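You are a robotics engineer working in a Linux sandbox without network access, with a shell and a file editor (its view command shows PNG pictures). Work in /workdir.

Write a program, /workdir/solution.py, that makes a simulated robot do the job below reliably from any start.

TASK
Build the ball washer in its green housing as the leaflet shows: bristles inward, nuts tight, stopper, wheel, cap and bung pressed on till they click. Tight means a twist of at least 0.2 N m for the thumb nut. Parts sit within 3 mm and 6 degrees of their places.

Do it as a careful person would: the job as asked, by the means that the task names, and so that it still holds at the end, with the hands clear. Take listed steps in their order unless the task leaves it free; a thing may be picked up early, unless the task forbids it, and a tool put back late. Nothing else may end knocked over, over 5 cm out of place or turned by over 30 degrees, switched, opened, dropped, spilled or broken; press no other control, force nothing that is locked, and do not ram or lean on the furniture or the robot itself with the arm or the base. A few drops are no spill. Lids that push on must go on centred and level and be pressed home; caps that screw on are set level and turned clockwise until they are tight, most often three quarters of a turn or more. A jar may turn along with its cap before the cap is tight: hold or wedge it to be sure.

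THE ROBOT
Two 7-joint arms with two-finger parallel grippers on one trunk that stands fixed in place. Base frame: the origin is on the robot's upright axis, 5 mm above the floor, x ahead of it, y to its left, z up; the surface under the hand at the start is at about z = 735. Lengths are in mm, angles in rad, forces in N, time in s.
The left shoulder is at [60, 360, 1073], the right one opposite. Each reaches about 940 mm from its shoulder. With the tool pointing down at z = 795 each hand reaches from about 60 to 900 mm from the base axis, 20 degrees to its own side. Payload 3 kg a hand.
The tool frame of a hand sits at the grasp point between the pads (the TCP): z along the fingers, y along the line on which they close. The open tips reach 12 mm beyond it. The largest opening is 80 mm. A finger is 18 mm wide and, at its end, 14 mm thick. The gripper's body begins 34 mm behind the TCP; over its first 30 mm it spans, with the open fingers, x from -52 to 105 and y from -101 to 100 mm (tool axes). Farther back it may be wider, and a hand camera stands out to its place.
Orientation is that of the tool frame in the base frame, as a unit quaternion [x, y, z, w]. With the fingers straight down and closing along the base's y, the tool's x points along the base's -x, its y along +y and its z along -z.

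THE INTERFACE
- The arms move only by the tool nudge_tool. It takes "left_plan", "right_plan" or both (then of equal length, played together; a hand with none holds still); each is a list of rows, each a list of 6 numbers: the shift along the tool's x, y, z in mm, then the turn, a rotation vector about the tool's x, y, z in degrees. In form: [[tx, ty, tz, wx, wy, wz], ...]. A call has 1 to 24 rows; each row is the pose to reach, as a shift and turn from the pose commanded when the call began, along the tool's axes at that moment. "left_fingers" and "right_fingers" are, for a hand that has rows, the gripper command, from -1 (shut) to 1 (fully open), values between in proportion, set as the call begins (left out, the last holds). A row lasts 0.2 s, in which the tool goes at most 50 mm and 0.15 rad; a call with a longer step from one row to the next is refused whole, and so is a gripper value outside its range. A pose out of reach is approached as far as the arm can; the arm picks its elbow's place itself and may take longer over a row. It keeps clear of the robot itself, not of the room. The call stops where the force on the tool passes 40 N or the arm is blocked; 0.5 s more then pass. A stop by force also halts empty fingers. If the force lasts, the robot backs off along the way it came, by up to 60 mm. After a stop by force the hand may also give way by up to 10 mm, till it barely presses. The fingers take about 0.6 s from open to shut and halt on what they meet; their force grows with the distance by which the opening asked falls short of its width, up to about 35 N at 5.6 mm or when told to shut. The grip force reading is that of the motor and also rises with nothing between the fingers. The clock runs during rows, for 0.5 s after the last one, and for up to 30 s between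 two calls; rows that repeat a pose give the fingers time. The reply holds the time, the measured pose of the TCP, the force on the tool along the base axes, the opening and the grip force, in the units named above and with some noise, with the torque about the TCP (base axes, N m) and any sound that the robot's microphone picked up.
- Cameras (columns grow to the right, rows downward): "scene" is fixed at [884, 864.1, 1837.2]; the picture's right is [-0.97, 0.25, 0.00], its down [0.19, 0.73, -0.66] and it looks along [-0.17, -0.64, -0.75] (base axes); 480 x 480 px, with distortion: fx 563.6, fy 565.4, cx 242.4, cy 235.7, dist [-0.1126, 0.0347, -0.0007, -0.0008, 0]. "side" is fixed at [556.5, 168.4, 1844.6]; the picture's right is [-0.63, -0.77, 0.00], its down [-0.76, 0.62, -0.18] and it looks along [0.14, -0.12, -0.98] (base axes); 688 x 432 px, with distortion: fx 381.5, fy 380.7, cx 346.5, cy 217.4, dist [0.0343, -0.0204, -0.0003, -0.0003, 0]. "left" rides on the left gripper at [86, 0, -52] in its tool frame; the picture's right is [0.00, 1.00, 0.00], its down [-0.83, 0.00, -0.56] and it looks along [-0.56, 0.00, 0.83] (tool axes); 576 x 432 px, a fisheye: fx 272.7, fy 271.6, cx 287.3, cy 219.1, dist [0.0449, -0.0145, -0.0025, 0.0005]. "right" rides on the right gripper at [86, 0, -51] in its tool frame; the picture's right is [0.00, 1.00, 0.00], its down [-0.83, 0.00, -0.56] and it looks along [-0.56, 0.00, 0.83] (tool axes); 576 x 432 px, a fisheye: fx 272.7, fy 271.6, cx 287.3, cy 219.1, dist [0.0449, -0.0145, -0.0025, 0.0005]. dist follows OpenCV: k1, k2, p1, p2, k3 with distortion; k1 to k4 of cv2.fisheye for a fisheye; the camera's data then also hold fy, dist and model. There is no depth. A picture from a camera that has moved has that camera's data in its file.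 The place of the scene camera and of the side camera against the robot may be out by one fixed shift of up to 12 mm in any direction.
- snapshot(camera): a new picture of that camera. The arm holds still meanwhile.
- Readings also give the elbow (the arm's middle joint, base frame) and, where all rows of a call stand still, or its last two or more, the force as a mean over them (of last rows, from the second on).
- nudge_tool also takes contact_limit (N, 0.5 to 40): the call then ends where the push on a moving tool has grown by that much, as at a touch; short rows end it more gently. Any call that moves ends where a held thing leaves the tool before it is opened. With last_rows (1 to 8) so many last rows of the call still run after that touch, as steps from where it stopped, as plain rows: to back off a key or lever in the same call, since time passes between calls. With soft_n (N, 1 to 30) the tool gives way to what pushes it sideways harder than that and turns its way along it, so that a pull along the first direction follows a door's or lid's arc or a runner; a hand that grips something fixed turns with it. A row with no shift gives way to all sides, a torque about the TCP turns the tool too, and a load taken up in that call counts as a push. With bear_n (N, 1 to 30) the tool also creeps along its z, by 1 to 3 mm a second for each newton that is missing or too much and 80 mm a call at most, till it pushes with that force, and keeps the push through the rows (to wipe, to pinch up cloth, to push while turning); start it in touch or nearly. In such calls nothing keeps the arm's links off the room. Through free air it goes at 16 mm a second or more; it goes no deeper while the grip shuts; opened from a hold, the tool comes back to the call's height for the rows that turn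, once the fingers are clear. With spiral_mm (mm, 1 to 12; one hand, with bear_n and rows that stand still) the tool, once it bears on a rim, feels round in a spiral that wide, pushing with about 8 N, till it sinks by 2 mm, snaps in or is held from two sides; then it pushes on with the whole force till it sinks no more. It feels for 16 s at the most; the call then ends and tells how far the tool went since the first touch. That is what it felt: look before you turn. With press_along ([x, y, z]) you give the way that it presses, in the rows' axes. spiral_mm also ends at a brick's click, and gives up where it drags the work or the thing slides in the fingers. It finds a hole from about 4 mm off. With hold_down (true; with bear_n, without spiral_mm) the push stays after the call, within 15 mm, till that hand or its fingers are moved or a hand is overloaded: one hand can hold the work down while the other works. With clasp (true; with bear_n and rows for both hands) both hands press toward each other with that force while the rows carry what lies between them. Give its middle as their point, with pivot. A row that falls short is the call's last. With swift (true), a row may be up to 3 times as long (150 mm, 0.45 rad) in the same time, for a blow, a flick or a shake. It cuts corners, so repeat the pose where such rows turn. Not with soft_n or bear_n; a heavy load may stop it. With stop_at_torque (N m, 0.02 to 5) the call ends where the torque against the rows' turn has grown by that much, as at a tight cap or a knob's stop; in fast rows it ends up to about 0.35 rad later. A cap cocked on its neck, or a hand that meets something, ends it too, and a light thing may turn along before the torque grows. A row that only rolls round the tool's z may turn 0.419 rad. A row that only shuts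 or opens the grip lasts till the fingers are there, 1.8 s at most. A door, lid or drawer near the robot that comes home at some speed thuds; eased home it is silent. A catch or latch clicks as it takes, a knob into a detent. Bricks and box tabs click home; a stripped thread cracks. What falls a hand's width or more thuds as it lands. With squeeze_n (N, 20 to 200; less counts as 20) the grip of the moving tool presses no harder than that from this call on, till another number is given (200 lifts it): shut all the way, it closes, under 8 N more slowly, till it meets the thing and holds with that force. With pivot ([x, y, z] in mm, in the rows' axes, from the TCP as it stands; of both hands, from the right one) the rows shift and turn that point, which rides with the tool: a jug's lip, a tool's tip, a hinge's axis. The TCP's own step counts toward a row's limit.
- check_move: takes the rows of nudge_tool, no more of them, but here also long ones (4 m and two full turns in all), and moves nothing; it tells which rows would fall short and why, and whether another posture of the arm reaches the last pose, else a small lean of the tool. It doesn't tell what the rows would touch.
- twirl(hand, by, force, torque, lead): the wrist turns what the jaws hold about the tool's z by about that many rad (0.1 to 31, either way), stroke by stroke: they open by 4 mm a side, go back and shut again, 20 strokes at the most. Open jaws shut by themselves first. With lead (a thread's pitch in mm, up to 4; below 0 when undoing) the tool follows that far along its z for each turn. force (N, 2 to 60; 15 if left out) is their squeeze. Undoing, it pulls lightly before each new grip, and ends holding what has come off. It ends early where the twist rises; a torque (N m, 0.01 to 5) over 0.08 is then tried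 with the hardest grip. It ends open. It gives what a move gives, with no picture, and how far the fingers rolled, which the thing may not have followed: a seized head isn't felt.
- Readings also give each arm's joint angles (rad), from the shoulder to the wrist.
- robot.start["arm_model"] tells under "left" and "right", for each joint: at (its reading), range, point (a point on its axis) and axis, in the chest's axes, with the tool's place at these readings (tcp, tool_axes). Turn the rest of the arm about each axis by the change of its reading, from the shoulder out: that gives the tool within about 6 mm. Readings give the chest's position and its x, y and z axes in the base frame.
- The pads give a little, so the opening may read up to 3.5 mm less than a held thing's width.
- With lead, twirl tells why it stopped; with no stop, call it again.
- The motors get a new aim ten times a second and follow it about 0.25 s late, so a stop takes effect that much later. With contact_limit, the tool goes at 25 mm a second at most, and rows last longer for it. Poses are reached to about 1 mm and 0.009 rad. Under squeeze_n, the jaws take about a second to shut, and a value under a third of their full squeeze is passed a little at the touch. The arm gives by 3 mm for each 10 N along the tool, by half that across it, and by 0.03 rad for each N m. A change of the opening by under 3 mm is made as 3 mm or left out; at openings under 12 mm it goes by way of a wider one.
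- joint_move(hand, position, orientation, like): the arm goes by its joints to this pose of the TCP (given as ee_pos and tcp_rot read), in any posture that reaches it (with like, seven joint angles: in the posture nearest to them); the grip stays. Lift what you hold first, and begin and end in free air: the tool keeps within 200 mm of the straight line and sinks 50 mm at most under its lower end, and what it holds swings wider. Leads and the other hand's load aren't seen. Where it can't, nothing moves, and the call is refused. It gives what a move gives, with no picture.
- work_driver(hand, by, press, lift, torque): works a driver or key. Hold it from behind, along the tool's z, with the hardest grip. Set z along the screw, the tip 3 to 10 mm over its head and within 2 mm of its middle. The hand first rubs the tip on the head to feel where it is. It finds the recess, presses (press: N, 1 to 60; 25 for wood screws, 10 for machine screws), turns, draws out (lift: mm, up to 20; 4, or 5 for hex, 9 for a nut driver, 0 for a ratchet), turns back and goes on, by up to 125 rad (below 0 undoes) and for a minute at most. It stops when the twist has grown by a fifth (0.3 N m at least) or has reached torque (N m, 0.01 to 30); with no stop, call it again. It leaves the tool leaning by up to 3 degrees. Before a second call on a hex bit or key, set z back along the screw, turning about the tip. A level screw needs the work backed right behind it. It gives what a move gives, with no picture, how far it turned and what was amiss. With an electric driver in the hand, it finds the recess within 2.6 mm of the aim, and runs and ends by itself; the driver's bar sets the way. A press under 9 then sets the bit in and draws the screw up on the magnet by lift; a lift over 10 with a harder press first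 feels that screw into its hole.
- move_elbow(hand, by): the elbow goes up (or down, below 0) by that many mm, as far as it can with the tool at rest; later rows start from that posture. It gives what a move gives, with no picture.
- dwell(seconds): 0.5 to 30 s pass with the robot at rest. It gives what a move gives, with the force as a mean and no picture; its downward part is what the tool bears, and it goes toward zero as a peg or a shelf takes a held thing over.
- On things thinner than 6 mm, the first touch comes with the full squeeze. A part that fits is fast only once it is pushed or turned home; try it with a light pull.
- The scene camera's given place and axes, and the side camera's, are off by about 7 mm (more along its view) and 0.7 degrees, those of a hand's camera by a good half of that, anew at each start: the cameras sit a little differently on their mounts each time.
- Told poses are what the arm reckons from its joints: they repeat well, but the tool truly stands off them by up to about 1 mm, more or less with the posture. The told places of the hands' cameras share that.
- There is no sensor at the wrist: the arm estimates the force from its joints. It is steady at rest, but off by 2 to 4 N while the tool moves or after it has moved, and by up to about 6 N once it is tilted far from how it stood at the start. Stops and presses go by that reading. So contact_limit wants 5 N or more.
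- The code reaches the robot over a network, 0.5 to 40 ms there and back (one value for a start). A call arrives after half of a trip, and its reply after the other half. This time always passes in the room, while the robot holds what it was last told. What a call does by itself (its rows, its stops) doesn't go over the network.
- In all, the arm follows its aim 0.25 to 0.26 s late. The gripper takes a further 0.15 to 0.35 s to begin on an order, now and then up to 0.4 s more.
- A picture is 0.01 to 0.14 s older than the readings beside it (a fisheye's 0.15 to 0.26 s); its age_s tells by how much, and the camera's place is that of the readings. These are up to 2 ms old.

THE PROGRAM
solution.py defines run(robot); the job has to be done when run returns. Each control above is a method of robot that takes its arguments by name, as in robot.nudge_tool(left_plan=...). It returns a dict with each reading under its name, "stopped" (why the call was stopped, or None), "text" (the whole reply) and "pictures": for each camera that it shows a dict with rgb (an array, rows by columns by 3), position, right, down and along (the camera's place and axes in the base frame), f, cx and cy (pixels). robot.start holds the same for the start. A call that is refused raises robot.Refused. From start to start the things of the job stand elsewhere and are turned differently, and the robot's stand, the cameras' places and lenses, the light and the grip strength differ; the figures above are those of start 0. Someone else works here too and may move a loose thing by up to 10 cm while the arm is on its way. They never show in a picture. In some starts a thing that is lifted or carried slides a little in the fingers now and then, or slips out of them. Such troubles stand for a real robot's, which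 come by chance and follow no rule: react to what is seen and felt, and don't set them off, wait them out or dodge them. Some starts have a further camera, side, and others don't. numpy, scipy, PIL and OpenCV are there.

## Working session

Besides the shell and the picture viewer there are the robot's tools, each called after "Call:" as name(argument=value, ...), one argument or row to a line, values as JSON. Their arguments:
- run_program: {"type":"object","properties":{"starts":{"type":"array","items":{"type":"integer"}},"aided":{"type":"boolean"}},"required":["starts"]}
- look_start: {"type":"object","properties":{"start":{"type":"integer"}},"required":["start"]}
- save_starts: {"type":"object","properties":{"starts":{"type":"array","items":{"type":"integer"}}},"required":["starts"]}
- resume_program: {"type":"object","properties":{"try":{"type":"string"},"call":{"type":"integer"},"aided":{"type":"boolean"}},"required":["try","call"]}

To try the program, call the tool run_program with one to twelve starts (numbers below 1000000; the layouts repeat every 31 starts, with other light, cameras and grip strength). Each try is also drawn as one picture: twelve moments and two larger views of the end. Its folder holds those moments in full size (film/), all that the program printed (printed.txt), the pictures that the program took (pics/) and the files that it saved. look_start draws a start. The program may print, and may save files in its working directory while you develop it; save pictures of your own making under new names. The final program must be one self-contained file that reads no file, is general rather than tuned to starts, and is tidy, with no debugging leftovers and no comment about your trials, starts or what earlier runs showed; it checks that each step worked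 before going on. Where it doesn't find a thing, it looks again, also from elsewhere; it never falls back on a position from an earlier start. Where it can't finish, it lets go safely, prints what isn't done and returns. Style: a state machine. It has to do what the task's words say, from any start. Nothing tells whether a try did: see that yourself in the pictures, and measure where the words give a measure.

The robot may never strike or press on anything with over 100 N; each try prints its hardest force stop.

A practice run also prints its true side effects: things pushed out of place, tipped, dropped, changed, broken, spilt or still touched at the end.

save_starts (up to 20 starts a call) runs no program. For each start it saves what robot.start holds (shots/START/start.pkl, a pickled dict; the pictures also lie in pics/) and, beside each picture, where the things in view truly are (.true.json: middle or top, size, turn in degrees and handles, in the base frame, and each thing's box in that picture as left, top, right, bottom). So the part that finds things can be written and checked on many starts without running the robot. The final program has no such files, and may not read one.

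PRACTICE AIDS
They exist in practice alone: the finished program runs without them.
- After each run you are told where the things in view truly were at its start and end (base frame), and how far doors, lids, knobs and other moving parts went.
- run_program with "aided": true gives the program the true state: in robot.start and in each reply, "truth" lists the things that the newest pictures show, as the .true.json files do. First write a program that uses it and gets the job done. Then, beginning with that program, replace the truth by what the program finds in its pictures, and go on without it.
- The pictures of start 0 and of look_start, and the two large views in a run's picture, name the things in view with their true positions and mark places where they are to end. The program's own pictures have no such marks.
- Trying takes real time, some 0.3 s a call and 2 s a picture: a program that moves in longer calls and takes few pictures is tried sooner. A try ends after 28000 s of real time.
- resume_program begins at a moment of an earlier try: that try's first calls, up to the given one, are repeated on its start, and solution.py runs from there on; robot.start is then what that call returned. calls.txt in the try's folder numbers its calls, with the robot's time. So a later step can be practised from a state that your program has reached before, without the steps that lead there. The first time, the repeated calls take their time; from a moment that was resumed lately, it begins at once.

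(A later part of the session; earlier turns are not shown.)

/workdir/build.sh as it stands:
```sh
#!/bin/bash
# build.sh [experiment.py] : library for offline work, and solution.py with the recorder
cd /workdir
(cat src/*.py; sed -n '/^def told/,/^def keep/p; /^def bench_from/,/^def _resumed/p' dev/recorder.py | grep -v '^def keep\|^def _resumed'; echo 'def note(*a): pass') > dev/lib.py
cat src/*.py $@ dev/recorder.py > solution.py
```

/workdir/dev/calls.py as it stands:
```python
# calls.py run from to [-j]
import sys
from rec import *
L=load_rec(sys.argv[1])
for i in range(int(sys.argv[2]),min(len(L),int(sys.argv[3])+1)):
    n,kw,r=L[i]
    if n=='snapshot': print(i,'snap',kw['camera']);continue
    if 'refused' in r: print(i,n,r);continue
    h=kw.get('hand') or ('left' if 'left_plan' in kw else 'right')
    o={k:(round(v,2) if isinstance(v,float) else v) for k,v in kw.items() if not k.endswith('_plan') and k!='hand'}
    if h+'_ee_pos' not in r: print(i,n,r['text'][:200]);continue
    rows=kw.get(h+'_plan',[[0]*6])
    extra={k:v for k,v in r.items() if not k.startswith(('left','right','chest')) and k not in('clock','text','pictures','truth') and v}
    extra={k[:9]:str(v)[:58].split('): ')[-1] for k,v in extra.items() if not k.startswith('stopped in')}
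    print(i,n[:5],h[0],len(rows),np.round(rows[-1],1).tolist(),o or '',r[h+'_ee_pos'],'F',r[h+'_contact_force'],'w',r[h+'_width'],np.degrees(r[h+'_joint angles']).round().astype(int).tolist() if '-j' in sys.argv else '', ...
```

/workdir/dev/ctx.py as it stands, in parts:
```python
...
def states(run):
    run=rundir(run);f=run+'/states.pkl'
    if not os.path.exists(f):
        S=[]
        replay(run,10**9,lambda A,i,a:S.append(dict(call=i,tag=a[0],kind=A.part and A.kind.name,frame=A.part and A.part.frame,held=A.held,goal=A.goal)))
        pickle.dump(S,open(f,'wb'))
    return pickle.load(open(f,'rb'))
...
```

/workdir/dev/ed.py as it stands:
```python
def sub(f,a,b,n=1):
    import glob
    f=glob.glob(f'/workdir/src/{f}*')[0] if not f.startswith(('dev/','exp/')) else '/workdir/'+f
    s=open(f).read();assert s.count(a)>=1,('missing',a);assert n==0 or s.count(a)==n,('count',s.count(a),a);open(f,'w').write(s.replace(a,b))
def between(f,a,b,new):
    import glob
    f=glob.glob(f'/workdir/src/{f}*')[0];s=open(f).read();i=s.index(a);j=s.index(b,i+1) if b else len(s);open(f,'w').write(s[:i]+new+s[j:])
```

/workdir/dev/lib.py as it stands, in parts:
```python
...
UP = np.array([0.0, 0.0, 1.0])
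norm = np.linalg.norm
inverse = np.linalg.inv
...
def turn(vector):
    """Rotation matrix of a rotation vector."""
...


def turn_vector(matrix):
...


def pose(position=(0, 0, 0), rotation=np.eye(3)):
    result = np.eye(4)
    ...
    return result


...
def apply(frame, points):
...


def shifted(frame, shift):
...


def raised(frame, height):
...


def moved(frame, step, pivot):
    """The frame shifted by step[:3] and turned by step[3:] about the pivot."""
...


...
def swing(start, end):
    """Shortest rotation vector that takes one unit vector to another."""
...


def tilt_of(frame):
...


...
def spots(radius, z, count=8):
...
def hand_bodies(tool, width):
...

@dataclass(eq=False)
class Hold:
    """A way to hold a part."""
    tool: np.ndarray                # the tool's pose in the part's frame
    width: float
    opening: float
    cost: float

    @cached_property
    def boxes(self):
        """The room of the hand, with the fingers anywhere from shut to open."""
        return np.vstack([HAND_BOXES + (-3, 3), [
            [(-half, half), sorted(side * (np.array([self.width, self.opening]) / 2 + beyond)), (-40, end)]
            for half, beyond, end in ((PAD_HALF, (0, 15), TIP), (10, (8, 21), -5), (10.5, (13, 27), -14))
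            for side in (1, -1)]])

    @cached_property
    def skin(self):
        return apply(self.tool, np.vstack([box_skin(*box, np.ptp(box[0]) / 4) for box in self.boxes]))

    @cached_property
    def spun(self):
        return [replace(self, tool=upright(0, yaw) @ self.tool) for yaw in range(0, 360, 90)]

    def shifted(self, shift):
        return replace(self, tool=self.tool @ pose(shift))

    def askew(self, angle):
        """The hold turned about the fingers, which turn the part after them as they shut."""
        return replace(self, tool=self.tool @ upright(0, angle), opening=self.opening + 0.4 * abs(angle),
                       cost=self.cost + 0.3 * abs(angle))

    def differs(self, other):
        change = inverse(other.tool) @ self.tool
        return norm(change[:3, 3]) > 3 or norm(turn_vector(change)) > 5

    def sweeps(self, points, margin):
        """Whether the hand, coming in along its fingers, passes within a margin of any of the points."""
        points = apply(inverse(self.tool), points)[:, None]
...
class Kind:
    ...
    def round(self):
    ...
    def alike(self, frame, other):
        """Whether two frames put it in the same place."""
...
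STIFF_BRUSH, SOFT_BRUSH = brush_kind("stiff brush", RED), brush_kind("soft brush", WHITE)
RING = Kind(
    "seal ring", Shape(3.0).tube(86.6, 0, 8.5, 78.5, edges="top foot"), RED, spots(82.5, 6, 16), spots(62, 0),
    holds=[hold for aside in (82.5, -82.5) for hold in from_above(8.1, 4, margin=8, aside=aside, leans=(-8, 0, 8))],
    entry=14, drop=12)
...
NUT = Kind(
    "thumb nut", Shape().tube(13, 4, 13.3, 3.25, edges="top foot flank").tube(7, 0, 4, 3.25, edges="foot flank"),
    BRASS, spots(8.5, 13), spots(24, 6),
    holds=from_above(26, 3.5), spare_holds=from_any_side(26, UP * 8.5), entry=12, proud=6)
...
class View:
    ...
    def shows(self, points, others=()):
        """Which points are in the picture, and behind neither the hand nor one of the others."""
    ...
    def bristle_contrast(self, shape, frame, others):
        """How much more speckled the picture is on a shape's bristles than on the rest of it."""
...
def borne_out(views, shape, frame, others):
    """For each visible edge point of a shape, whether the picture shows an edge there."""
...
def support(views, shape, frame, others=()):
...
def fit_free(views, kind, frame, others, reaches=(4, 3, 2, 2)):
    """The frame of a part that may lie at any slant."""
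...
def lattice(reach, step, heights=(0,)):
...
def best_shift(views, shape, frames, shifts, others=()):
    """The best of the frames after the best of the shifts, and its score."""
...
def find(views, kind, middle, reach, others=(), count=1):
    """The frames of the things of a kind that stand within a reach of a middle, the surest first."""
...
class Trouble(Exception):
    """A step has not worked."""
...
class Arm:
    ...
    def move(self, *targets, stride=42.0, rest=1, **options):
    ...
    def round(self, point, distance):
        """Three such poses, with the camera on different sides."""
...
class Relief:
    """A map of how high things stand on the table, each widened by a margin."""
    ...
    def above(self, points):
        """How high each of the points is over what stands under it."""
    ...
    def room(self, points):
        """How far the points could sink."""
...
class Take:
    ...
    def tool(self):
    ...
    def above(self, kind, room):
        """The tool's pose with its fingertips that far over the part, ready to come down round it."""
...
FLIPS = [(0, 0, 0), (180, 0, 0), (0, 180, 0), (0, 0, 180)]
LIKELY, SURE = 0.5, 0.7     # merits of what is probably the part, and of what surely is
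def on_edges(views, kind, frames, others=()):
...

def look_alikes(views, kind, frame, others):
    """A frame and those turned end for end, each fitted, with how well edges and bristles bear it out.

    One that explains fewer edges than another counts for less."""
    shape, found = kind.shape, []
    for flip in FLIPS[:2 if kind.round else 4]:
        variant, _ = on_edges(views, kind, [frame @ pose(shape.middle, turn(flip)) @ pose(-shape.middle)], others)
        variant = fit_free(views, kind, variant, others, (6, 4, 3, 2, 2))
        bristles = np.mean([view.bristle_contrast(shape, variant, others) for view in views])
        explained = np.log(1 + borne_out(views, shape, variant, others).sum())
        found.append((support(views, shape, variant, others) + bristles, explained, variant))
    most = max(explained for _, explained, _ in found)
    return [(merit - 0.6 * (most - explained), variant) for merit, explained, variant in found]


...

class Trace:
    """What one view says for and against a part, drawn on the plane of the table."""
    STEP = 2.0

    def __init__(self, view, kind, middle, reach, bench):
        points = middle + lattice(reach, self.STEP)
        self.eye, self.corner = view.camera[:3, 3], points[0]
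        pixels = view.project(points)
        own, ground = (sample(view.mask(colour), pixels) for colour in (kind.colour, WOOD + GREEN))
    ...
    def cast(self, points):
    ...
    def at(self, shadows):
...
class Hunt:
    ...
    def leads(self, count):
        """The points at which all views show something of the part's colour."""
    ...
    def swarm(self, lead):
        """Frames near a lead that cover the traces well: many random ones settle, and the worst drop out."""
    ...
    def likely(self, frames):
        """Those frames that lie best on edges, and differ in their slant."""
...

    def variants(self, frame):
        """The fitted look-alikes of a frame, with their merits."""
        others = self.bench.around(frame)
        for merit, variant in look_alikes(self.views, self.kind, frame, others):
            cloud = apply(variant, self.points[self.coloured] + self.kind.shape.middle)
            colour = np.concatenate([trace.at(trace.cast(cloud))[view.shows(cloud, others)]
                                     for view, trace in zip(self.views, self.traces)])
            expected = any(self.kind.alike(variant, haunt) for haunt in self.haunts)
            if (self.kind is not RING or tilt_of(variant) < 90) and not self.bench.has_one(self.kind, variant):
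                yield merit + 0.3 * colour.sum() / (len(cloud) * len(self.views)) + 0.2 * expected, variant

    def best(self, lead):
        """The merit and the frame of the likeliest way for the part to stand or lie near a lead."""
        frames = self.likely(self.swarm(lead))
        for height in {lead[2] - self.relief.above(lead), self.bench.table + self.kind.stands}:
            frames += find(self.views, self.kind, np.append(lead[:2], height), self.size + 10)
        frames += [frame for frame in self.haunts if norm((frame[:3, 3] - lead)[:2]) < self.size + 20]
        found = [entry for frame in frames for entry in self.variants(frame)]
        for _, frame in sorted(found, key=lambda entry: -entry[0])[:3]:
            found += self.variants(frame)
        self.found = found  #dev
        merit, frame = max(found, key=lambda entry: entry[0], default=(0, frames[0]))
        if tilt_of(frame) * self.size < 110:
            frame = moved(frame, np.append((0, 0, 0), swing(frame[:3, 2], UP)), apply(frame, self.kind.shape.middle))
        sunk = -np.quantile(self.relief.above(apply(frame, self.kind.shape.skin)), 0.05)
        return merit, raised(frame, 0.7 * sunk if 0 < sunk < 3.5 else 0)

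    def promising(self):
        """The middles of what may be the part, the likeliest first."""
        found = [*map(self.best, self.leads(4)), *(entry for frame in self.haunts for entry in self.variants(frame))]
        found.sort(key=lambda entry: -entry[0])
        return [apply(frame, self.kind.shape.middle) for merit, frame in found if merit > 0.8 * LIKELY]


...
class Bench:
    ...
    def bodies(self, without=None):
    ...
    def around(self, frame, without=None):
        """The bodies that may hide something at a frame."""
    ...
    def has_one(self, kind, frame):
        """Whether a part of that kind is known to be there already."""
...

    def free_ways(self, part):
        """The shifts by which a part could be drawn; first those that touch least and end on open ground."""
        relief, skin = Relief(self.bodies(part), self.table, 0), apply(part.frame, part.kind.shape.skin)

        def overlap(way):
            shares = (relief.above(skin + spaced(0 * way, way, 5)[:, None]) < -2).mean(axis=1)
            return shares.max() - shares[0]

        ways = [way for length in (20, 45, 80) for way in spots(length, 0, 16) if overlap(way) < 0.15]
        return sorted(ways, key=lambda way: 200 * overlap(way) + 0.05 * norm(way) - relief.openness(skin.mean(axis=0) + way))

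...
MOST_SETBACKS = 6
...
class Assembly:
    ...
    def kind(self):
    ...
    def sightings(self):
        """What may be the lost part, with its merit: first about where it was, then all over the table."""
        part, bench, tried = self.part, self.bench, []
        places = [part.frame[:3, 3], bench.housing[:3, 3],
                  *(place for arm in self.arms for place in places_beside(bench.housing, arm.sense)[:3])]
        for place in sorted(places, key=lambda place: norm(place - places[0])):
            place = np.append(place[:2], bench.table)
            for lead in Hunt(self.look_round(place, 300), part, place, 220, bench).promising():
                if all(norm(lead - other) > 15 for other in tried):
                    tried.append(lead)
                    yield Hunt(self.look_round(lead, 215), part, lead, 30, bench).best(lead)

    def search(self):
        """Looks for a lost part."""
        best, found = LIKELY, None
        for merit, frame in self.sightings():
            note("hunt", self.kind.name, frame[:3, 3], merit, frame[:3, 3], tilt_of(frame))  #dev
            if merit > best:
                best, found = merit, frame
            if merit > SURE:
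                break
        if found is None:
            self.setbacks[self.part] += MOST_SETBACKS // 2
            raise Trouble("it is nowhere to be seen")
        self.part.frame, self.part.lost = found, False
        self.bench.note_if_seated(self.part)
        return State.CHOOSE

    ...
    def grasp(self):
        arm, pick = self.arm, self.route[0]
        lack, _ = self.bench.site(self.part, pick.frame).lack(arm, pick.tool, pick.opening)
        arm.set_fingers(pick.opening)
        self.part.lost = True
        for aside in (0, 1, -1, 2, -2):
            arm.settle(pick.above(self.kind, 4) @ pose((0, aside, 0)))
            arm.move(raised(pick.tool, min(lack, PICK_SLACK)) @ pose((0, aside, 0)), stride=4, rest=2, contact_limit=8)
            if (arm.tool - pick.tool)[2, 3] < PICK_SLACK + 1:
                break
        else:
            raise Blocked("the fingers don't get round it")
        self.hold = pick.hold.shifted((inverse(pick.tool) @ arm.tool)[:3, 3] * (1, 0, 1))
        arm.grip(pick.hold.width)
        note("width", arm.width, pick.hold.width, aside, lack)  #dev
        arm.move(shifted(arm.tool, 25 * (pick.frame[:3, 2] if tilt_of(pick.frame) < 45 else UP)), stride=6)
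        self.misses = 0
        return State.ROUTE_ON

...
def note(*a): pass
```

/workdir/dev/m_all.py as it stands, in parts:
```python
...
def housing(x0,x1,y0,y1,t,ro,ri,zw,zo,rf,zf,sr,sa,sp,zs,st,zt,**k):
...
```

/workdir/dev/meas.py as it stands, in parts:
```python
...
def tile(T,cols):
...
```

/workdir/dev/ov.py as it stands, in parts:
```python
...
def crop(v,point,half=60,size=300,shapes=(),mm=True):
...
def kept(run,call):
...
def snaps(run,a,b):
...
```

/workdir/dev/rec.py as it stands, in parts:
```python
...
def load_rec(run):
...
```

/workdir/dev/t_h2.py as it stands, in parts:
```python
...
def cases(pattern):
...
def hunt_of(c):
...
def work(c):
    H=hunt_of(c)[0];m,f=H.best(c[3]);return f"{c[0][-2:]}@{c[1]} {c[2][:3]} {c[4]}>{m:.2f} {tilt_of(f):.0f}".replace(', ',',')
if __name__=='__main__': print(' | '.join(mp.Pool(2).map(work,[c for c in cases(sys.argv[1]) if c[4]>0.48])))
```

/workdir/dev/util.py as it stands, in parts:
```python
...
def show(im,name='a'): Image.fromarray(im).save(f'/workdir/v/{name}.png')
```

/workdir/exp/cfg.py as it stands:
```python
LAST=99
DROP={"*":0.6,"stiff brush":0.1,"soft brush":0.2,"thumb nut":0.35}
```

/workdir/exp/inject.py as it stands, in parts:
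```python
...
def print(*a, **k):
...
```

```bash
cd /workdir/dev && cat t_nut.py; cat > t_x.py <<'E'
from t_h2 import *
C=[c for c in cases('033_*') if (c[0][-2:],c[1]) in (('36',770),('54',1086),('54',1165))]
T=[]
for c in C:
    H,B,p,V=hunt_of(c);m,f=H.best(c[3])
    F=sorted(H.found,key=lambda e:-e[0]);up=[e for e in F if tilt_of(e[1])<90][0];dn=[e for e in F if tilt_of(e[1])>90][0]
    for m,f in (up,dn):
        g=H.relief.above(apply(f,NUT.shape.skin))
        o=B.around(f)
        print(c[1],round(m,2),round(tilt_of(f)),'z',round(f[2,3]-B.table,1),'gap',g.min().round(1),np.quantile(g,.05).round(1),'sup',[round(support([v],NUT.shape,f,o),2) for v in V],[int(borne_out([v],NUT.shape,f,o).sum()) for v in V])
    for v in V: T+=[crop(v,c[3],25,200),crop(v,c[3],25,200,[(NUT.shape,up[1],()),(NUT.shape,dn[1],())])]
show(tile(T,6))
E
python t_x.py
```

```text
from sv import *
def work(run):
    V,H=survey_views(run);out=[]
    for p in truths(run,'thumb nut',85):
        q=np.r_[p[:2],H[2,3]];hs=[]
        for v in nearest_views(V,q+UP*13,3):
            hs.append([sample(v.hues,v.project(q+pts)) for pts in (NUT.inside,NUT.outside)])
        g=colour_guesses(V,NUT,q,4,1);out.append((g[0][1] if g else 0,np.array(hs)))
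    G=colour_guesses(V,NUT,H[:3,3],600,20)
    return out,[round(float(g[1]),2) for g in G]
if __name__=='__main__':
    R=mp.Pool(2).map(work,RUNS);pickle.dump(R,open('/tmp/nut.pkl','wb'))
    print(' '.join(f"{r[9:]}:{min(o[0] for o in out):.2f}/{sum(g>min(o[0] for o in out) for g in G)}" for r,(out,G) in zip(RUNS,R)))
770 0.83 14 z -5.0 gap -6.6 -4.9 sup [np.float64(0.7), np.float64(0.67), np.float64(0.62)] [85, 81, 80]
770 0.77 178 z 11.9 gap -2.0 -1.8 sup [np.float64(0.65), np.float64(0.64), np.float64(0.58)] [106, 105, 86]
1086 0.8 2 z 89.3 gap 2.2 2.5 sup [np.float64(0.69), np.float64(0.66), np.float64(0.63)] [83, 79, 66]
1086 0.79 179 z 106.6 gap 6.3 6.6 sup [np.float64(0.64), np.float64(0.71), np.float64(0.68)] [103, 115, 98]
1165 0.84 6 z 89.4 gap 2.0 2.6 sup [np.float64(0.67), np.float64(0.68), np.float64(0.73)] [81, 81, 81]
1165 0.8 179 z 105.8 gap 5.6 5.6 sup [np.float64(0.57), np.float64(0.71), np.float64(0.76)] [93, 116, 112]
```

View /workdir/v/a.png

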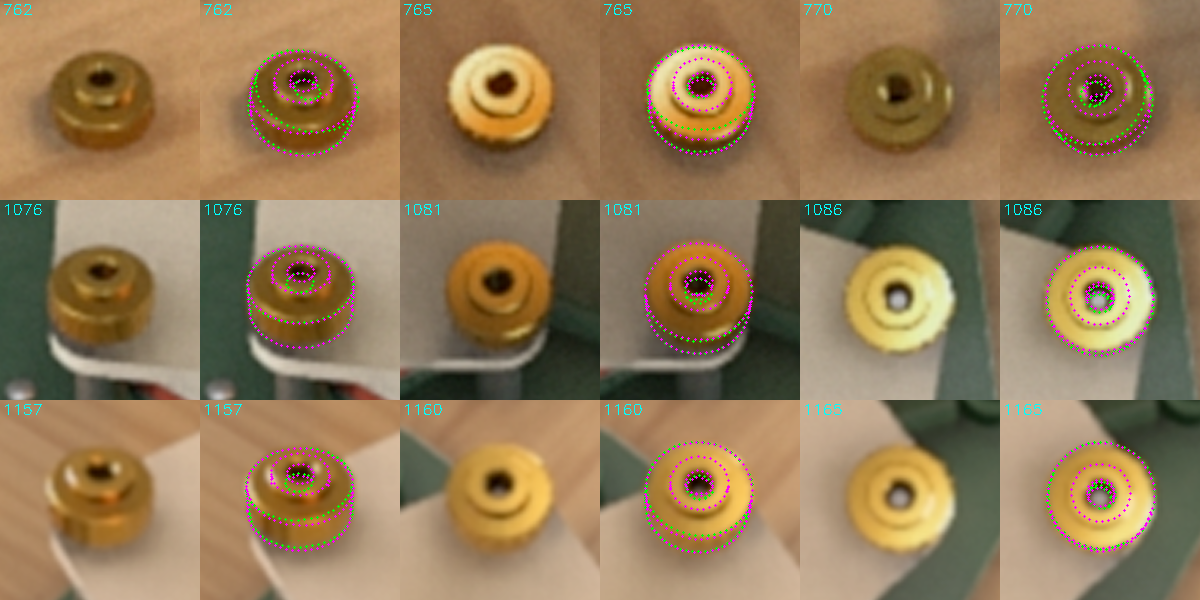

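```bash
cd /workdir/dev && cat ctx.py | head -60; grep -n "meet\|INJ\|TROUBLE\|==" /workdir/runs/033_start61/notes.txt | cut -c1-170 | sed -n 1,30p
```

```text
# replay a run offline with its own solution.py up to a call; gives the Assembly object and calibrated views
import sys,os,pickle,io,contextlib
from rec import *
def mounts_of(run):
    run=rundir(run);f=run+'/cal.pkl'
    if os.path.exists(run+'/kept.pkl'):
        k=pickle.load(open(run+'/kept.pkl','rb'))[0]
        return {h:np.array(m) for h,m in k['mounts'].items()},np.array(dict(k['fixtures'])['HOUSING']),[(p[0],np.array(p[1])) for p in k['parts']]
    if not os.path.exists(f):
        src=open(run+'/solution.py').read().split('# ---- development recorder')[0]
        import types;m=types.ModuleType('old');sys.modules['old']=m;g=m.__dict__;exec(src,g);g['note']=lambda *a:None
        A=g['Assembly'](Replay(run))
        try: A.survey()
        except End as e: print(e)
        pickle.dump(({a.name:a.mount for a in A.arms},A.bench.housing,[(p.kind.name,p.frame) for p in A.bench.parts]),open(f,'wb'))
    return pickle.load(open(f,'rb'))
def cviews(run,only=None,cal=None):
    M,H,P=mounts_of(cal or run);V=rec_views(run,only)
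    for v in V: v.mount=M[v.hand]
    return {v.call:v for v in V},H,P
def replay(run,stop,hook=None,patch=None):
    """runs the try's own program offline up to a call; hook(A,args) is called at each note"""
    run=rundir(run);src=open(run+'/solution.py').read().split('# ---- development recorder')[0]
    import types;m=types.ModuleType('old');sys.modules['old']=m;g=m.__dict__;exec(src,g)
    R=Replay(run,stop);A=g['Assembly'](R);g['note']=lambda *a:hook(A,R.i,a) if hook else None
    try: A.run()
    except End as e: pass
    except Exception as e: print('ended',repr(e))
    return A
def states(run):
    run=rundir(run);f=run+'/states.pkl'
    if not os.path.exists(f):
        S=[]
        replay(run,10**9,lambda A,i,a:S.append(dict(call=i,tag=a[0],kind=A.part and A.kind.name,frame=A.part and A.part.frame,held=A.held,goal=A.goal)))
        pickle.dump(S,open(f,'wb'))
    return pickle.load(open(f,'rb'))
def multi_fit(make,par,inst,free,reaches,ps=3):
    """inst: list of dict(views,frame,spread,about,others)"""
    x=np.zeros(len(free)+6*len(inst));spread=np.r_[[ps]*len(free),np.concatenate([np.maximum(i['spread'],1e-3) for i in inst])];cache={}
    def unpack(x):
        key=tuple(x[:len(free)]);p=dict(par)
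        for k,d in zip(free,key): p[k]+=d
        if key not in cache: cache[key]=make(**p)
        F=[]
        for j,i in enumerate(inst):
            s=x[len(free)+6*j:][:6];ab=i.get('about',i['frame']);F.append(ab@pose(s[:3],turn(s[3:]))@inverse(ab)@i['frame'])
        return cache[key],F,p
    for reach in reaches:
        s,F,p=unpack(x);M=[];base=s
        for j,i in enumerate(inst):
            for v in i['views']: m=Match(v,s,F[j],i.get('others',()),reach);M.append((j,m,v.seen))
        def err(x):
            s,F,_=unpack(x);E=[]
            if len(s.edges)!=len(base.edges): s=base
            for j,m,seen in M:
                c=m.view.camera;m.points=s.outline((inverse(F[j])@c)[:3,3])[0][seen];E.append(m.errors(inverse(c)@F[j]))
            return np.concatenate(E)
        x=robust_step(err,np.concatenate([m.weights for _,m,_ in M]),x,spread,max(0.7,reach/3))
    s,F,p=unpack(x)
    print('support',[round(float(m.agreeing().mean()),2) for _,m,_ in M],'med',np.round(np.median(np.abs(err(x))),2))
4:[92] == floor brush [0.0, 0.0] l25.6@29/15 2.8
8:[111] INJECTED
9:[112] TROUBLE CARRY it slipped out of the fingers []
11:[142] == floor brush [0.0, 0.0] l25.6@29/15 3.8
21:[175] == stiff brush [55.1, 31.8] r30@66/25 4.1
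32:[229] == stiff brush [-55.1, 31.8] r12@63/0 0.3
42:[262] == stiff brush [0.0, -63.6] r12@63/0 0.2
46:[279] INJECTED
47:[280] TROUBLE CARRY it slipped out of the fingers []
49:[311] == stiff brush [0.0, -63.6] r30@57/90>l14@13/180>r12@63/0 20.7
53:[339] meet [1.0, 0.2, -0.7] [1.3, -1.2, 1.4] [0.21, 0.26, 0.26, 0.28]
54:[347] TROUBLE HAND_OVER the left hand met something []
56:[392] == stiff brush [0.0, -63.6] r30@28/75>l14@13/180>r12@63/0 24.4
60:[418] meet [0.4, -2.4, -2.6] [-1.7, -1.5, -1.0] [0.16, 0.18, 0.22, 0.25]
61:[424] TROUBLE HAND_OVER the left hand met something []
62:[425] TROUBLE PUT_DOWN there is no room to put it down []
63:[426] TROUBLE PUT_DOWN there is no room to put it down []
64:[427] TROUBLE PUT_DOWN there is no room to put it down []
65:[428] TROUBLE PUT_DOWN there is no room to put it down []
66:[429] TROUBLE PUT_DOWN there is no room to put it down []
67:[430] TROUBLE PUT_DOWN there is no room to put it down []
```

```bash
cd /workdir/dev && python - <<'E'
from ed import *
between('55','def look_alikes','class Trace','''@dataclass
class Sighting:
    """A frame fitted to the views, how well they bear it out, and how many edge points it explains."""
    frame: np.ndarray
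    merit: float
    edges: int


def look_alikes(views, kind, frame, others):
    """The sightings near a frame and near those turned end for end."""
    shape = kind.shape
    for flip in FLIPS[:2 if kind.round else 4]:
        variant, _ = on_edges(views, kind, [frame @ pose(shape.middle, turn(flip)) @ pose(-shape.middle)], others)
        variant = fit_free(views, kind, variant, others, (6, 4, 3, 2, 2))
        bristles = np.mean([view.bristle_contrast(shape, variant, others) for view in views])
        yield Sighting(variant, support(views, shape, variant, others) + bristles,
                       borne_out(views, shape, variant, others).sum())


def likeliest(kind, sightings):
    """The sighting with most merit, or one in the same place that explains clearly more edges."""
    best = max(sightings, key=lambda seen: seen.merit)
    return max((seen for seen in sightings if norm(apply(seen.frame - best.frame, kind.shape.middle)) < 8),
               key=lambda seen: seen.merit + 0.6 * np.log(1 + seen.edges))


def checked_frame(views, kind, frame, tool, others):
    """The frame of a held part, which may have swung between the pads or been taken for a look-alike."""
    swung = [moved(frame, np.append((0, 0, 0), angle * tool[:3, 1]), apply(tool, UP * 6)) for angle in range(-90, 91, 5)]
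    sightings = []
    for start, trust in ((frame, 0.15), (on_edges(views, kind, swung, others)[0], 0.1)):
        unflipped, *flipped = look_alikes(views, kind, start, others)
        sightings += [replace(unflipped, merit=unflipped.merit + trust), *flipped]
    checked_frame.last = [round(float(seen.merit), 2) for seen in sightings]; checked_frame.all = sightings  #dev
    return likeliest(kind, sightings).frame


''')
between('55','    def variants(self','    def promising','''    def variants(self, frame):
        """The sightings of a frame's look-alikes, with their colour and their place weighed in."""
        others = self.bench.around(frame)
        for seen in look_alikes(self.views, self.kind, frame, others):
            cloud = apply(seen.frame, self.points[self.coloured] + self.kind.shape.middle)
            colour = np.concatenate([trace.at(trace.cast(cloud))[view.shows(cloud, others)]
                                     for view, trace in zip(self.views, self.traces)])
            seen.merit += 0.3 * colour.sum() / (len(cloud) * len(self.views))
            seen.merit += 0.2 * any(self.kind.alike(seen.frame, haunt) for haunt in self.haunts)
            if (self.kind is RING and tilt_of(seen.frame) > 90) or self.bench.has_one(self.kind, seen.frame):
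                seen.merit = -1.0
            yield seen

    def best(self, lead):
        """The likeliest way for the part to stand or lie near a lead."""
        frames = self.likely(self.swarm(lead))
        for height in {lead[2] - self.relief.above(lead), self.bench.table + self.kind.stands}:
            frames += find(self.views, self.kind, np.append(lead[:2], height), self.size + 10)
        frames += [frame for frame in self.haunts if norm((frame[:3, 3] - lead)[:2]) < self.size + 20]
        found = [seen for frame in frames for seen in self.variants(frame)]
        for seen in sorted(found, key=lambda seen: -seen.merit)[:3]:
            found += self.variants(seen.frame)
        self.found = found  #dev
        seen = likeliest(self.kind, found)
        frame = seen.frame
        if tilt_of(frame) * self.size < 110:
            frame = moved(frame, np.append((0, 0, 0), swing(frame[:3, 2], UP)), apply(frame, self.kind.shape.middle))
        sunk = -np.quantile(self.relief.above(apply(frame, self.kind.shape.skin)), 0.05)
        return replace(seen, frame=raised(frame, 0.7 * sunk if 0 < sunk < 3.5 else 0))

''')
between('55','        found = [*map(self.best',None,'''        found = [*map(self.best, self.leads(4)), *(seen for frame in self.haunts for seen in self.variants(frame))]
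        found.sort(key=lambda seen: -seen.merit)
        return [apply(seen.frame, self.kind.shape.middle) for seen in found if seen.merit > 0.8 * LIKELY]

''')
between('70','        best, found = LIKELY','        self.bench.note_if_seated','''        best = Sighting(None, LIKELY, 0)
        for seen in self.sightings():
            note("hunt", self.kind.name, self.lead, seen.merit, seen.frame[:3, 3], tilt_of(seen.frame))  #dev
            if seen.merit > best.merit:
                best = seen
            if best.merit > SURE:
                break
        if best.frame is None:
            self.setbacks[self.part] += MOST_SETBACKS // 2
            raise Trouble("it is nowhere to be seen")
        self.part.frame, self.part.lost = best.frame, False
''')
sub('70','''                    tried.append(lead)
''','''                    tried.append(lead)
                    self.lead = lead  #dev
''')
sub('70','"""What may be the lost part, with its merit: first','"""What may be the lost part: first')
sub('dev/t_h2.py','m,f=H.best(c[3]);','s=H.best(c[3]);m,f=s.merit,s.frame;')
E
cd .. && ./build.sh exp/cfg.py exp/inject.py && cd dev && cat > t_x.py <<'E'
from t_h2 import *
run='033_start61';T=[]
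for call in (339,418):
    s=[s for s in states(run) if s['tag']=='meet' and s['call']==call][0]
    V=snaps(run,call-8,call)[-3:];f=s['tool']@s['held']
    L=load_rec(run);hands=hand_bodies(V[1].tool,V[1].width)+hand_bodies(V[2].tool,V[2].width)
    g=checked_frame(V,STIFF_BRUSH,f,s['tool'],hands)
    print(call,[(round(float(x.merit),2),int(x.edges),turn_vector(inverse(f)@x.frame).round().tolist()) for x in checked_frame.all],turn_vector(inverse(f)@g).round())
    m=apply(f,STIFF_BRUSH.shape.middle)
    for v in V: T+=[crop(v,m,55,330,[(STIFF_BRUSH.shape,checked_frame.all[4].frame,hands),(STIFF_BRUSH.shape,g,hands)][:1])]
show(tile(T,3))
E
python t_x.py
```

```text
339 [(0.35, 88, [1.0, 0.0, 1.0]), (0.23, 102, [179.0, -2.0, 2.0]), (0.3, 153, [6.0, 180.0, -8.0]), (0.26, 106, [-1.0, -1.0, -176.0]), (0.62, 187, [2.0, -21.0, 1.0]), (0.5, 189, [176.0, 1.0, 28.0]), (0.44, 239, [-2.0, 163.0, -5.0]), (0.33, 183, [29.0, -1.0, -174.0])] [  2. -21.   1.]
418 [(0.37, 73, [5.0, -2.0, -1.0]), (0.16, 71, [180.0, 1.0, 0.0]), (0.26, 89, [4.0, -177.0, 1.0]), (0.27, 95, [5.0, 4.0, -178.0]), (0.45, 120, [3.0, -65.0, 0.0]), (0.32, 130, [-153.0, 2.0, -91.0]), (0.21, 132, [1.0, 115.0, 5.0]), (0.32, 157, [98.0, 1.0, -144.0])] [  98.    1. -144.]
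```

View /workdir/v/a.png

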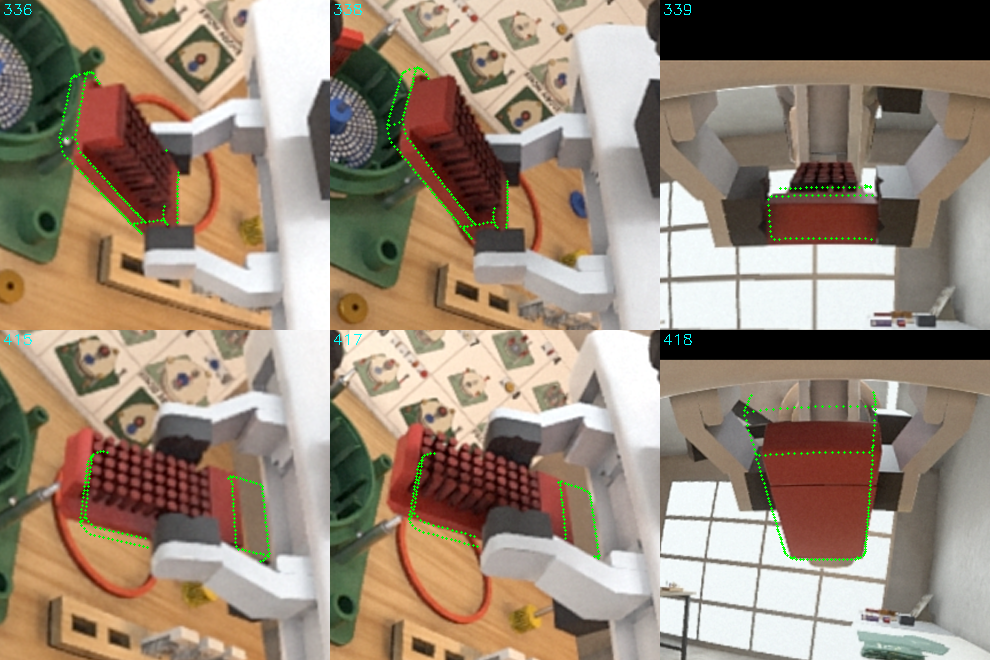

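```bash
cd /workdir/dev && cat > t_x.py <<'E'
from t_h2 import *
run='033_start61';T=[]
for call,idx in ((339,(5,6)),(418,(5,7))):
    s=[s for s in states(run) if s['tag']=='meet' and s['call']==call][0]
    V=snaps(run,call-8,call)[-3:];f=s['tool']@s['held']
    L=load_rec(run);hands=hand_bodies(V[1].tool,V[1].width)+hand_bodies(V[2].tool,V[2].width)
    g=checked_frame(V,STIFF_BRUSH,f,s['tool'],hands)
    m=apply(f,STIFF_BRUSH.shape.middle)
    for fr in (f,*[checked_frame.all[i].frame for i in idx]):
      for v in V[1:]: T+=[crop(v,m,55,220,[(STIFF_BRUSH.shape,fr,hands)])]
for c in [c for c in cases('033_start61') if c[1] in (311,392)]:
    H,B,p,V=hunt_of(c);s=H.best(c[3]);print(c[1],c[4],s.merit,s.edges,[(round(float(x.merit),2),int(x.edges),turn_vector(inverse(s.frame)@x.frame).round().tolist()) for x in H.variants(s.frame)])
    old=kept(run,c[1]);po=[q for q in old.parts if q.kind is p.kind and q.seat is None][0];print(turn_vector(inverse(po.frame)@s.frame).round())
    T+=[crop(v,c[3],50,220,[(STIFF_BRUSH.shape,s.frame,())]) for v in V]
show(tile(T,6))
E
python t_x.py
```

```text
311 1.02 1.0257305137851924 436 [(1.02, 435, [0.0, -0.0, -0.0]), (0.8, 330, [-179.0, 3.0, -11.0]), (0.67, 308, [5.0, 178.0, 1.0]), (0.76, 396, [-5.0, -1.0, 178.0])]
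[-0.  0.  0.]
392 1.02 1.0490669941066326 446 [(1.0, 386, [0.0, -2.0, -2.0]), (0.77, 295, [-178.0, -1.0, -12.0]), (0.58, 251, [-2.0, -179.0, 1.0]), (0.76, 371, [-5.0, -2.0, 178.0])]
[-0.  1.  0.]
```

View /workdir/v/a.png

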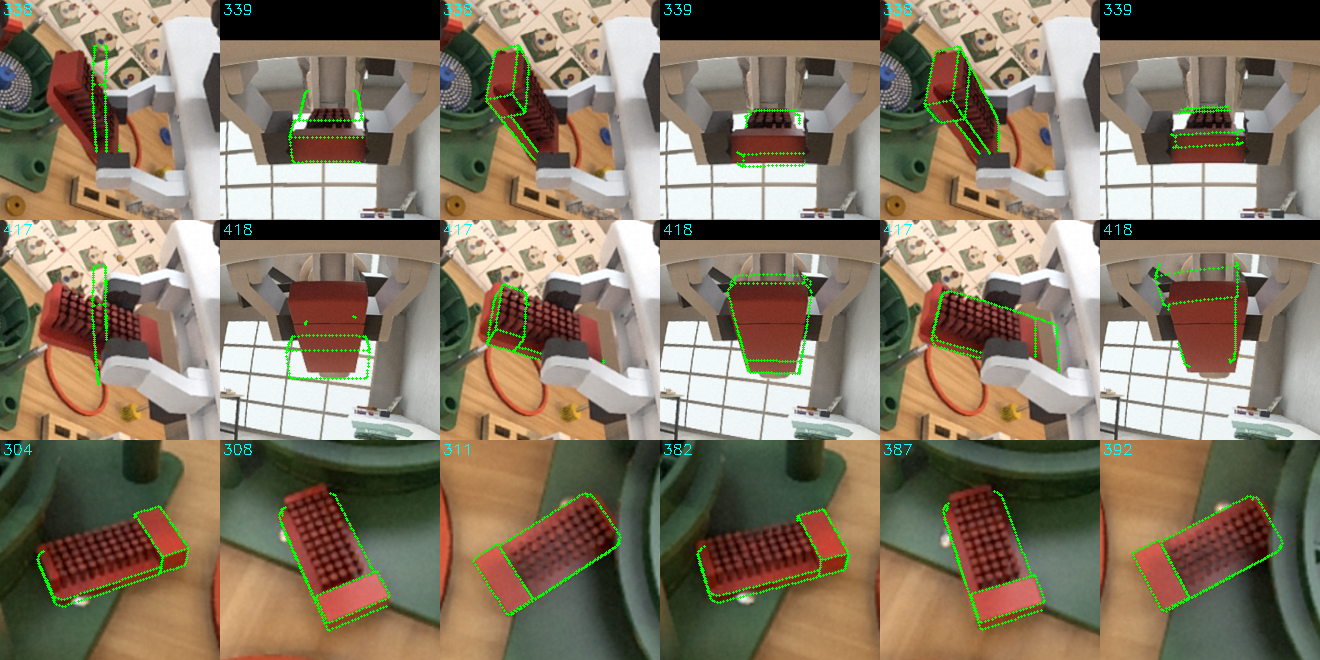

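```bash
cd /workdir/dev && cat > t_x.py <<'E'
from t_h2 import *
run='033_start61';T=[]
for s in states(run):
    if s['tag']=='seen' and s['call']>311:
        B=kept(run,s['call']);sk=apply(inverse(B.housing)@s['frame'],STIFF_BRUSH.shape.skin);print(s['call'],norm(sk[:,:2],axis=1).min(),sk[:,2].max())
E
python t_x.py; sed -n 49,61p ../runs/033_start61/notes.txt | cut -c1-200; python calls.py 033_start61 320 331
```

```text
320 80.8666760352351 25.217933371537804
399 77.96668711836102 24.732860722604237
[311] == stiff brush [0.0, -63.6] r30@57/90>l14@13/180>r12@63/0 20.7
[320] seen [0.9, -0.6, -0.0] 0.6 0.99
[326] width 30.4 30 0 0.68
[328] held [0.0, -0.2, 0.3] [0.0, 0.0, -0.0] 0.21 0.36 [-0.0, 0.1, 1.5] -0.01
[339] meet [1.0, 0.2, -0.7] [1.3, -1.2, 1.4] [0.21, 0.26, 0.26, 0.28]
[347] TROUBLE HAND_OVER the left hand met something []
[392] hunt stiff brush [801.6, -135.4, 750.6] 1.02 [783.3, -109.7, 749.1] 89.01
[392] == stiff brush [0.0, -63.6] r30@28/75>l14@13/180>r12@63/0 24.4
[399] seen [0.0, -0.3, -0.0] 0.44 0.73
[404] width 28.9 30 0 0.64
[406] held [-0.0, 0.0, 0.3] [-0.0, -0.0, 0.1] 0.71 0.63 [0.1, 0.1, 0.5] 0.07
[418] meet [0.4, -2.4, -2.6] [-1.7, -1.5, -1.0] [0.16, 0.18, 0.22, 0.25]
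[424] TROUBLE HAND_OVER the left hand met something []
320 snap right
321 nudge r 1 [0.0, 0.0, -0.0, 0.0, 0.0, 0.0] {'right_fingers': 0.06} [819.8, -157.0, 782.6] F [0.4, -0.8, 0.2] w 42.1   
322 nudge r 3 [0.9, 0.3, 7.9, -0.1, -0.2, 0.1]  [820.5, -158.0, 775.3] F [0.6, -0.4, 0.0] w 42.1   
323 nudge r 3 [-0.2, -0.0, 0.6, -0.1, -0.2, 0.1]  [820.5, -158.3, 774.3] F [0.8, 0.0, 0.7] w 42.1   
324 nudge r 3 [-0.4, -0.3, -0.4, 0.1, 0.5, 0.1]  [819.9, -157.4, 775.1] F [-0.1, 0.4, 0.3] w 42.1   
325 nudge r 8 [0.3, 0.0, 20.8, -0.1, -0.2, 0.1] {'contact_limit': 8} [820.3, -157.5, 755.3] F [-2.3, -0.4, 3.8] w 41.7   
326 nudge r 1 [-0.0, -0.0, 0.0, 0.0, 0.0, 0.0] {'right_fingers': -1.0} [820.9, -157.3, 755.3] F [-0.1, 1.1, 3.0] w 30.4   
327 nudge r 6 [0.3, -0.2, -25.0, 0.0, -0.0, -0.0]  [820.8, -158.4, 778.6] F [0.7, -0.8, -1.1] w 30.4   
328 snap right
329 nudge r 15 [-232.7, 54.1, -193.4, 18.1, -42.9, 45.4]  [610.1, -40.7, 969.6] F [-0.3, 1.5, 0.3] w 29.6   
330 move_ r 1 [0, 0, 0, 0, 0, 0] {'by': 23.3} [610.1, -39.6, 970.3] F [-0.9, 1.7, 0.8] w 29.6   
331 nudge r 3 [2.1, 0.3, 0.3, 0.2, -0.2, -0.2]  [609.4, -41.7, 968.5] F [-1.0, 1.5, 1.2] w 29.6   
```

```bash
cd /workdir/dev && python - <<'E'
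from ed import *
sub('55','''    sightings = []
    for start, trust in ((frame, 0.15), (on_edges(views, kind, swung, others)[0], 0.1)):
''','''    slides, sightings = lattice(12, 1.2) @ tool[:3, [0, 2, 1]].T, []
    for start, trust in ((frame, 0.15), (best_shift(views, kind.shape, swung, slides, others)[0], 0.1)):
''')
sub('55','range(-90, 91, 5)]','range(-90, 91, 4)]')
sub('60','''    def free_ways(self''','''    def way_out(self, part):
        """The least shift that brings a part out from under what juts from the tub."""
        relief, skin = Relief(self.bodies(part), self.table, 1.5), apply(part.frame, part.kind.shape.skin)
        x, y, z = skin.mean(axis=0) - self.housing[:3, 3]
        lengths = range(0, 30, 3) if 78 < np.hypot(x, y) < 128 and z < 40 else ()
        ways = (way for length in lengths for way in spots(length, 0, 16) if relief.room(skin + way) > -15)
        return next(ways, np.zeros(3))

    def free_ways(self''')
sub('70','''        arm.move(shifted(arm.tool, 25 * (pick.frame[:3, 2] if tilt_of(pick.frame) < 45 else UP)), stride=6)
''','''        free, up = shifted(arm.tool, self.bench.way_out(self.part)), pick.frame[:3, 2] if tilt_of(pick.frame) < 45 else UP
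        arm.move(shifted(free, 3 * up), shifted(free, 25 * up), stride=6)
''')
E
cd .. && ./build.sh exp/cfg.py exp/inject.py && cd dev && cat > t_x.py <<'E'
from t_h2 import *
run='033_start61';T=[]
for call in (339,418):
    s=[s for s in states(run) if s['tag']=='meet' and s['call']==call][0]
    V=snaps(run,call-8,call)[-3:];f=s['tool']@s['held']
    L=load_rec(run);hands=hand_bodies(V[1].tool,V[1].width)+hand_bodies(V[2].tool,V[2].width)
    t=time.time();g=checked_frame(V,STIFF_BRUSH,f,s['tool'],hands)
    print(call,time.time()-t,[(round(float(x.merit),2),int(x.edges)) for x in checked_frame.all],turn_vector(inverse(f)@g).round())
    m=apply(f,STIFF_BRUSH.shape.middle)
    for v in V: T+=[crop(v,m,55,200,[(STIFF_BRUSH.shape,g,hands)])]
show(tile(T,6))
E
python t_x.py; timeout 560 python t_h2.py '033_start[35][46]'
```

```text
339 0.8347334861755371 [(0.35, 88), (0.23, 102), (0.3, 153), (0.26, 106), (0.76, 218), (0.5, 188), (0.39, 213), (0.39, 200)] [ -2. -18.   1.]
418 0.8470869064331055 [(0.37, 73), (0.16, 71), (0.26, 89), (0.27, 95), (0.85, 311), (0.42, 173), (0.27, 161), (0.41, 201)] [ -0. -57.   1.]
34@142 flo 0.83>0.82 0 | 34@430 sea 1.17>1.17 19 | 34@523 rot 1.0>1.00 91 | 34@635 cov 1.19>1.19 0 | 34@1323 sto 1.18>1.19 0 | 34@1368 sto 1.17>1.17 0 | 36@138 flo 0.85>0.85 16 | 36@376 sof 0.95>0.95 90 | 36@507 sea 1.41>1.41 0 | 36@583 rot 1.01>0.99 92 | 36@770 thu 0.85>0.77 178 | 36@847 thu 0.75>0.75 177 | 36@1491 sto 1.19>1.19 0 | 36@1546 sto 1.17>1.16 0 | 54@178 sti 1.15>1.15 0 | 54@217 sti 1.09>1.09 0 | 54@467 sea 1.18>1.17 19 | 54@549 rot 0.82>0.81 92 | 54@670 cov 1.21>1.21 0 | 54@760 thu 0.99>0.99 0 | 54@846 thu 0.85>0.82 178 | 54@926 thu 0.73>0.69 179 | 54@1006 thu 0.85>0.75 177 | 54@1086 thu 0.98>0.99 0 | 54@1165 thu 1.01>1.00 0 | 54@1655 bea 0.76>0.76 0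 | 54@1744 whe 0.93>0.94 44 | 54@1885 tow 0.71>0.71 87 | 54@1926 tow 0.61>0.63 84 | 54@1967 tow 0.53>0.54 85 | 54@2068 tow 0.64>0.63 88 | 54@2224 tow 0.49>0.50 78 | 54@2254 tow 0.62>0.43 78 | 54@2381 cap 1.1>1.11 0 | 54@2433 cap 1.3>1.29 0 | 54@2478 cap 1.28>1.27 0 | 54@2530 cap 1.27>1.27 0 | 54@2573 cap 1.31>1.31 0 | 54@2634 bun 0.97>0.96 0 | 54@2681 bun 0.84>0.83 100
```

View /workdir/v/a.png

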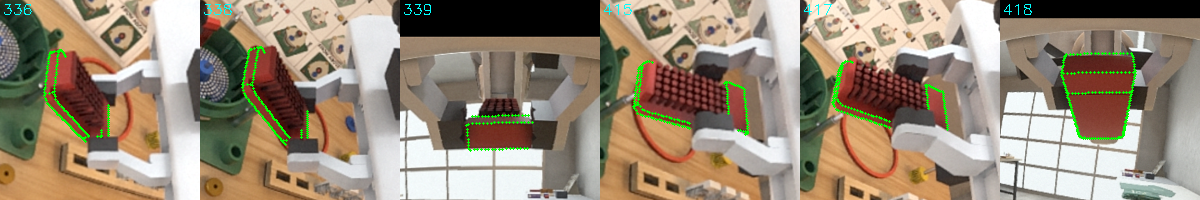

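```bash
cd /workdir && cat > exp/cfg.py <<'E'
LAST=99
DROP={"*":0.45,"stiff brush":0.12,"soft brush":0.15,"thumb nut":0.15,"floor brush":0.1,"seal ring":0.1,"rotor brush":0.2,"cover":0.1,"cap":0.25}
E
./build.sh exp/cfg.py exp/inject.py && python dev/names.py solution.py | head -1
```

```text
undefined {'RESUME'}
```

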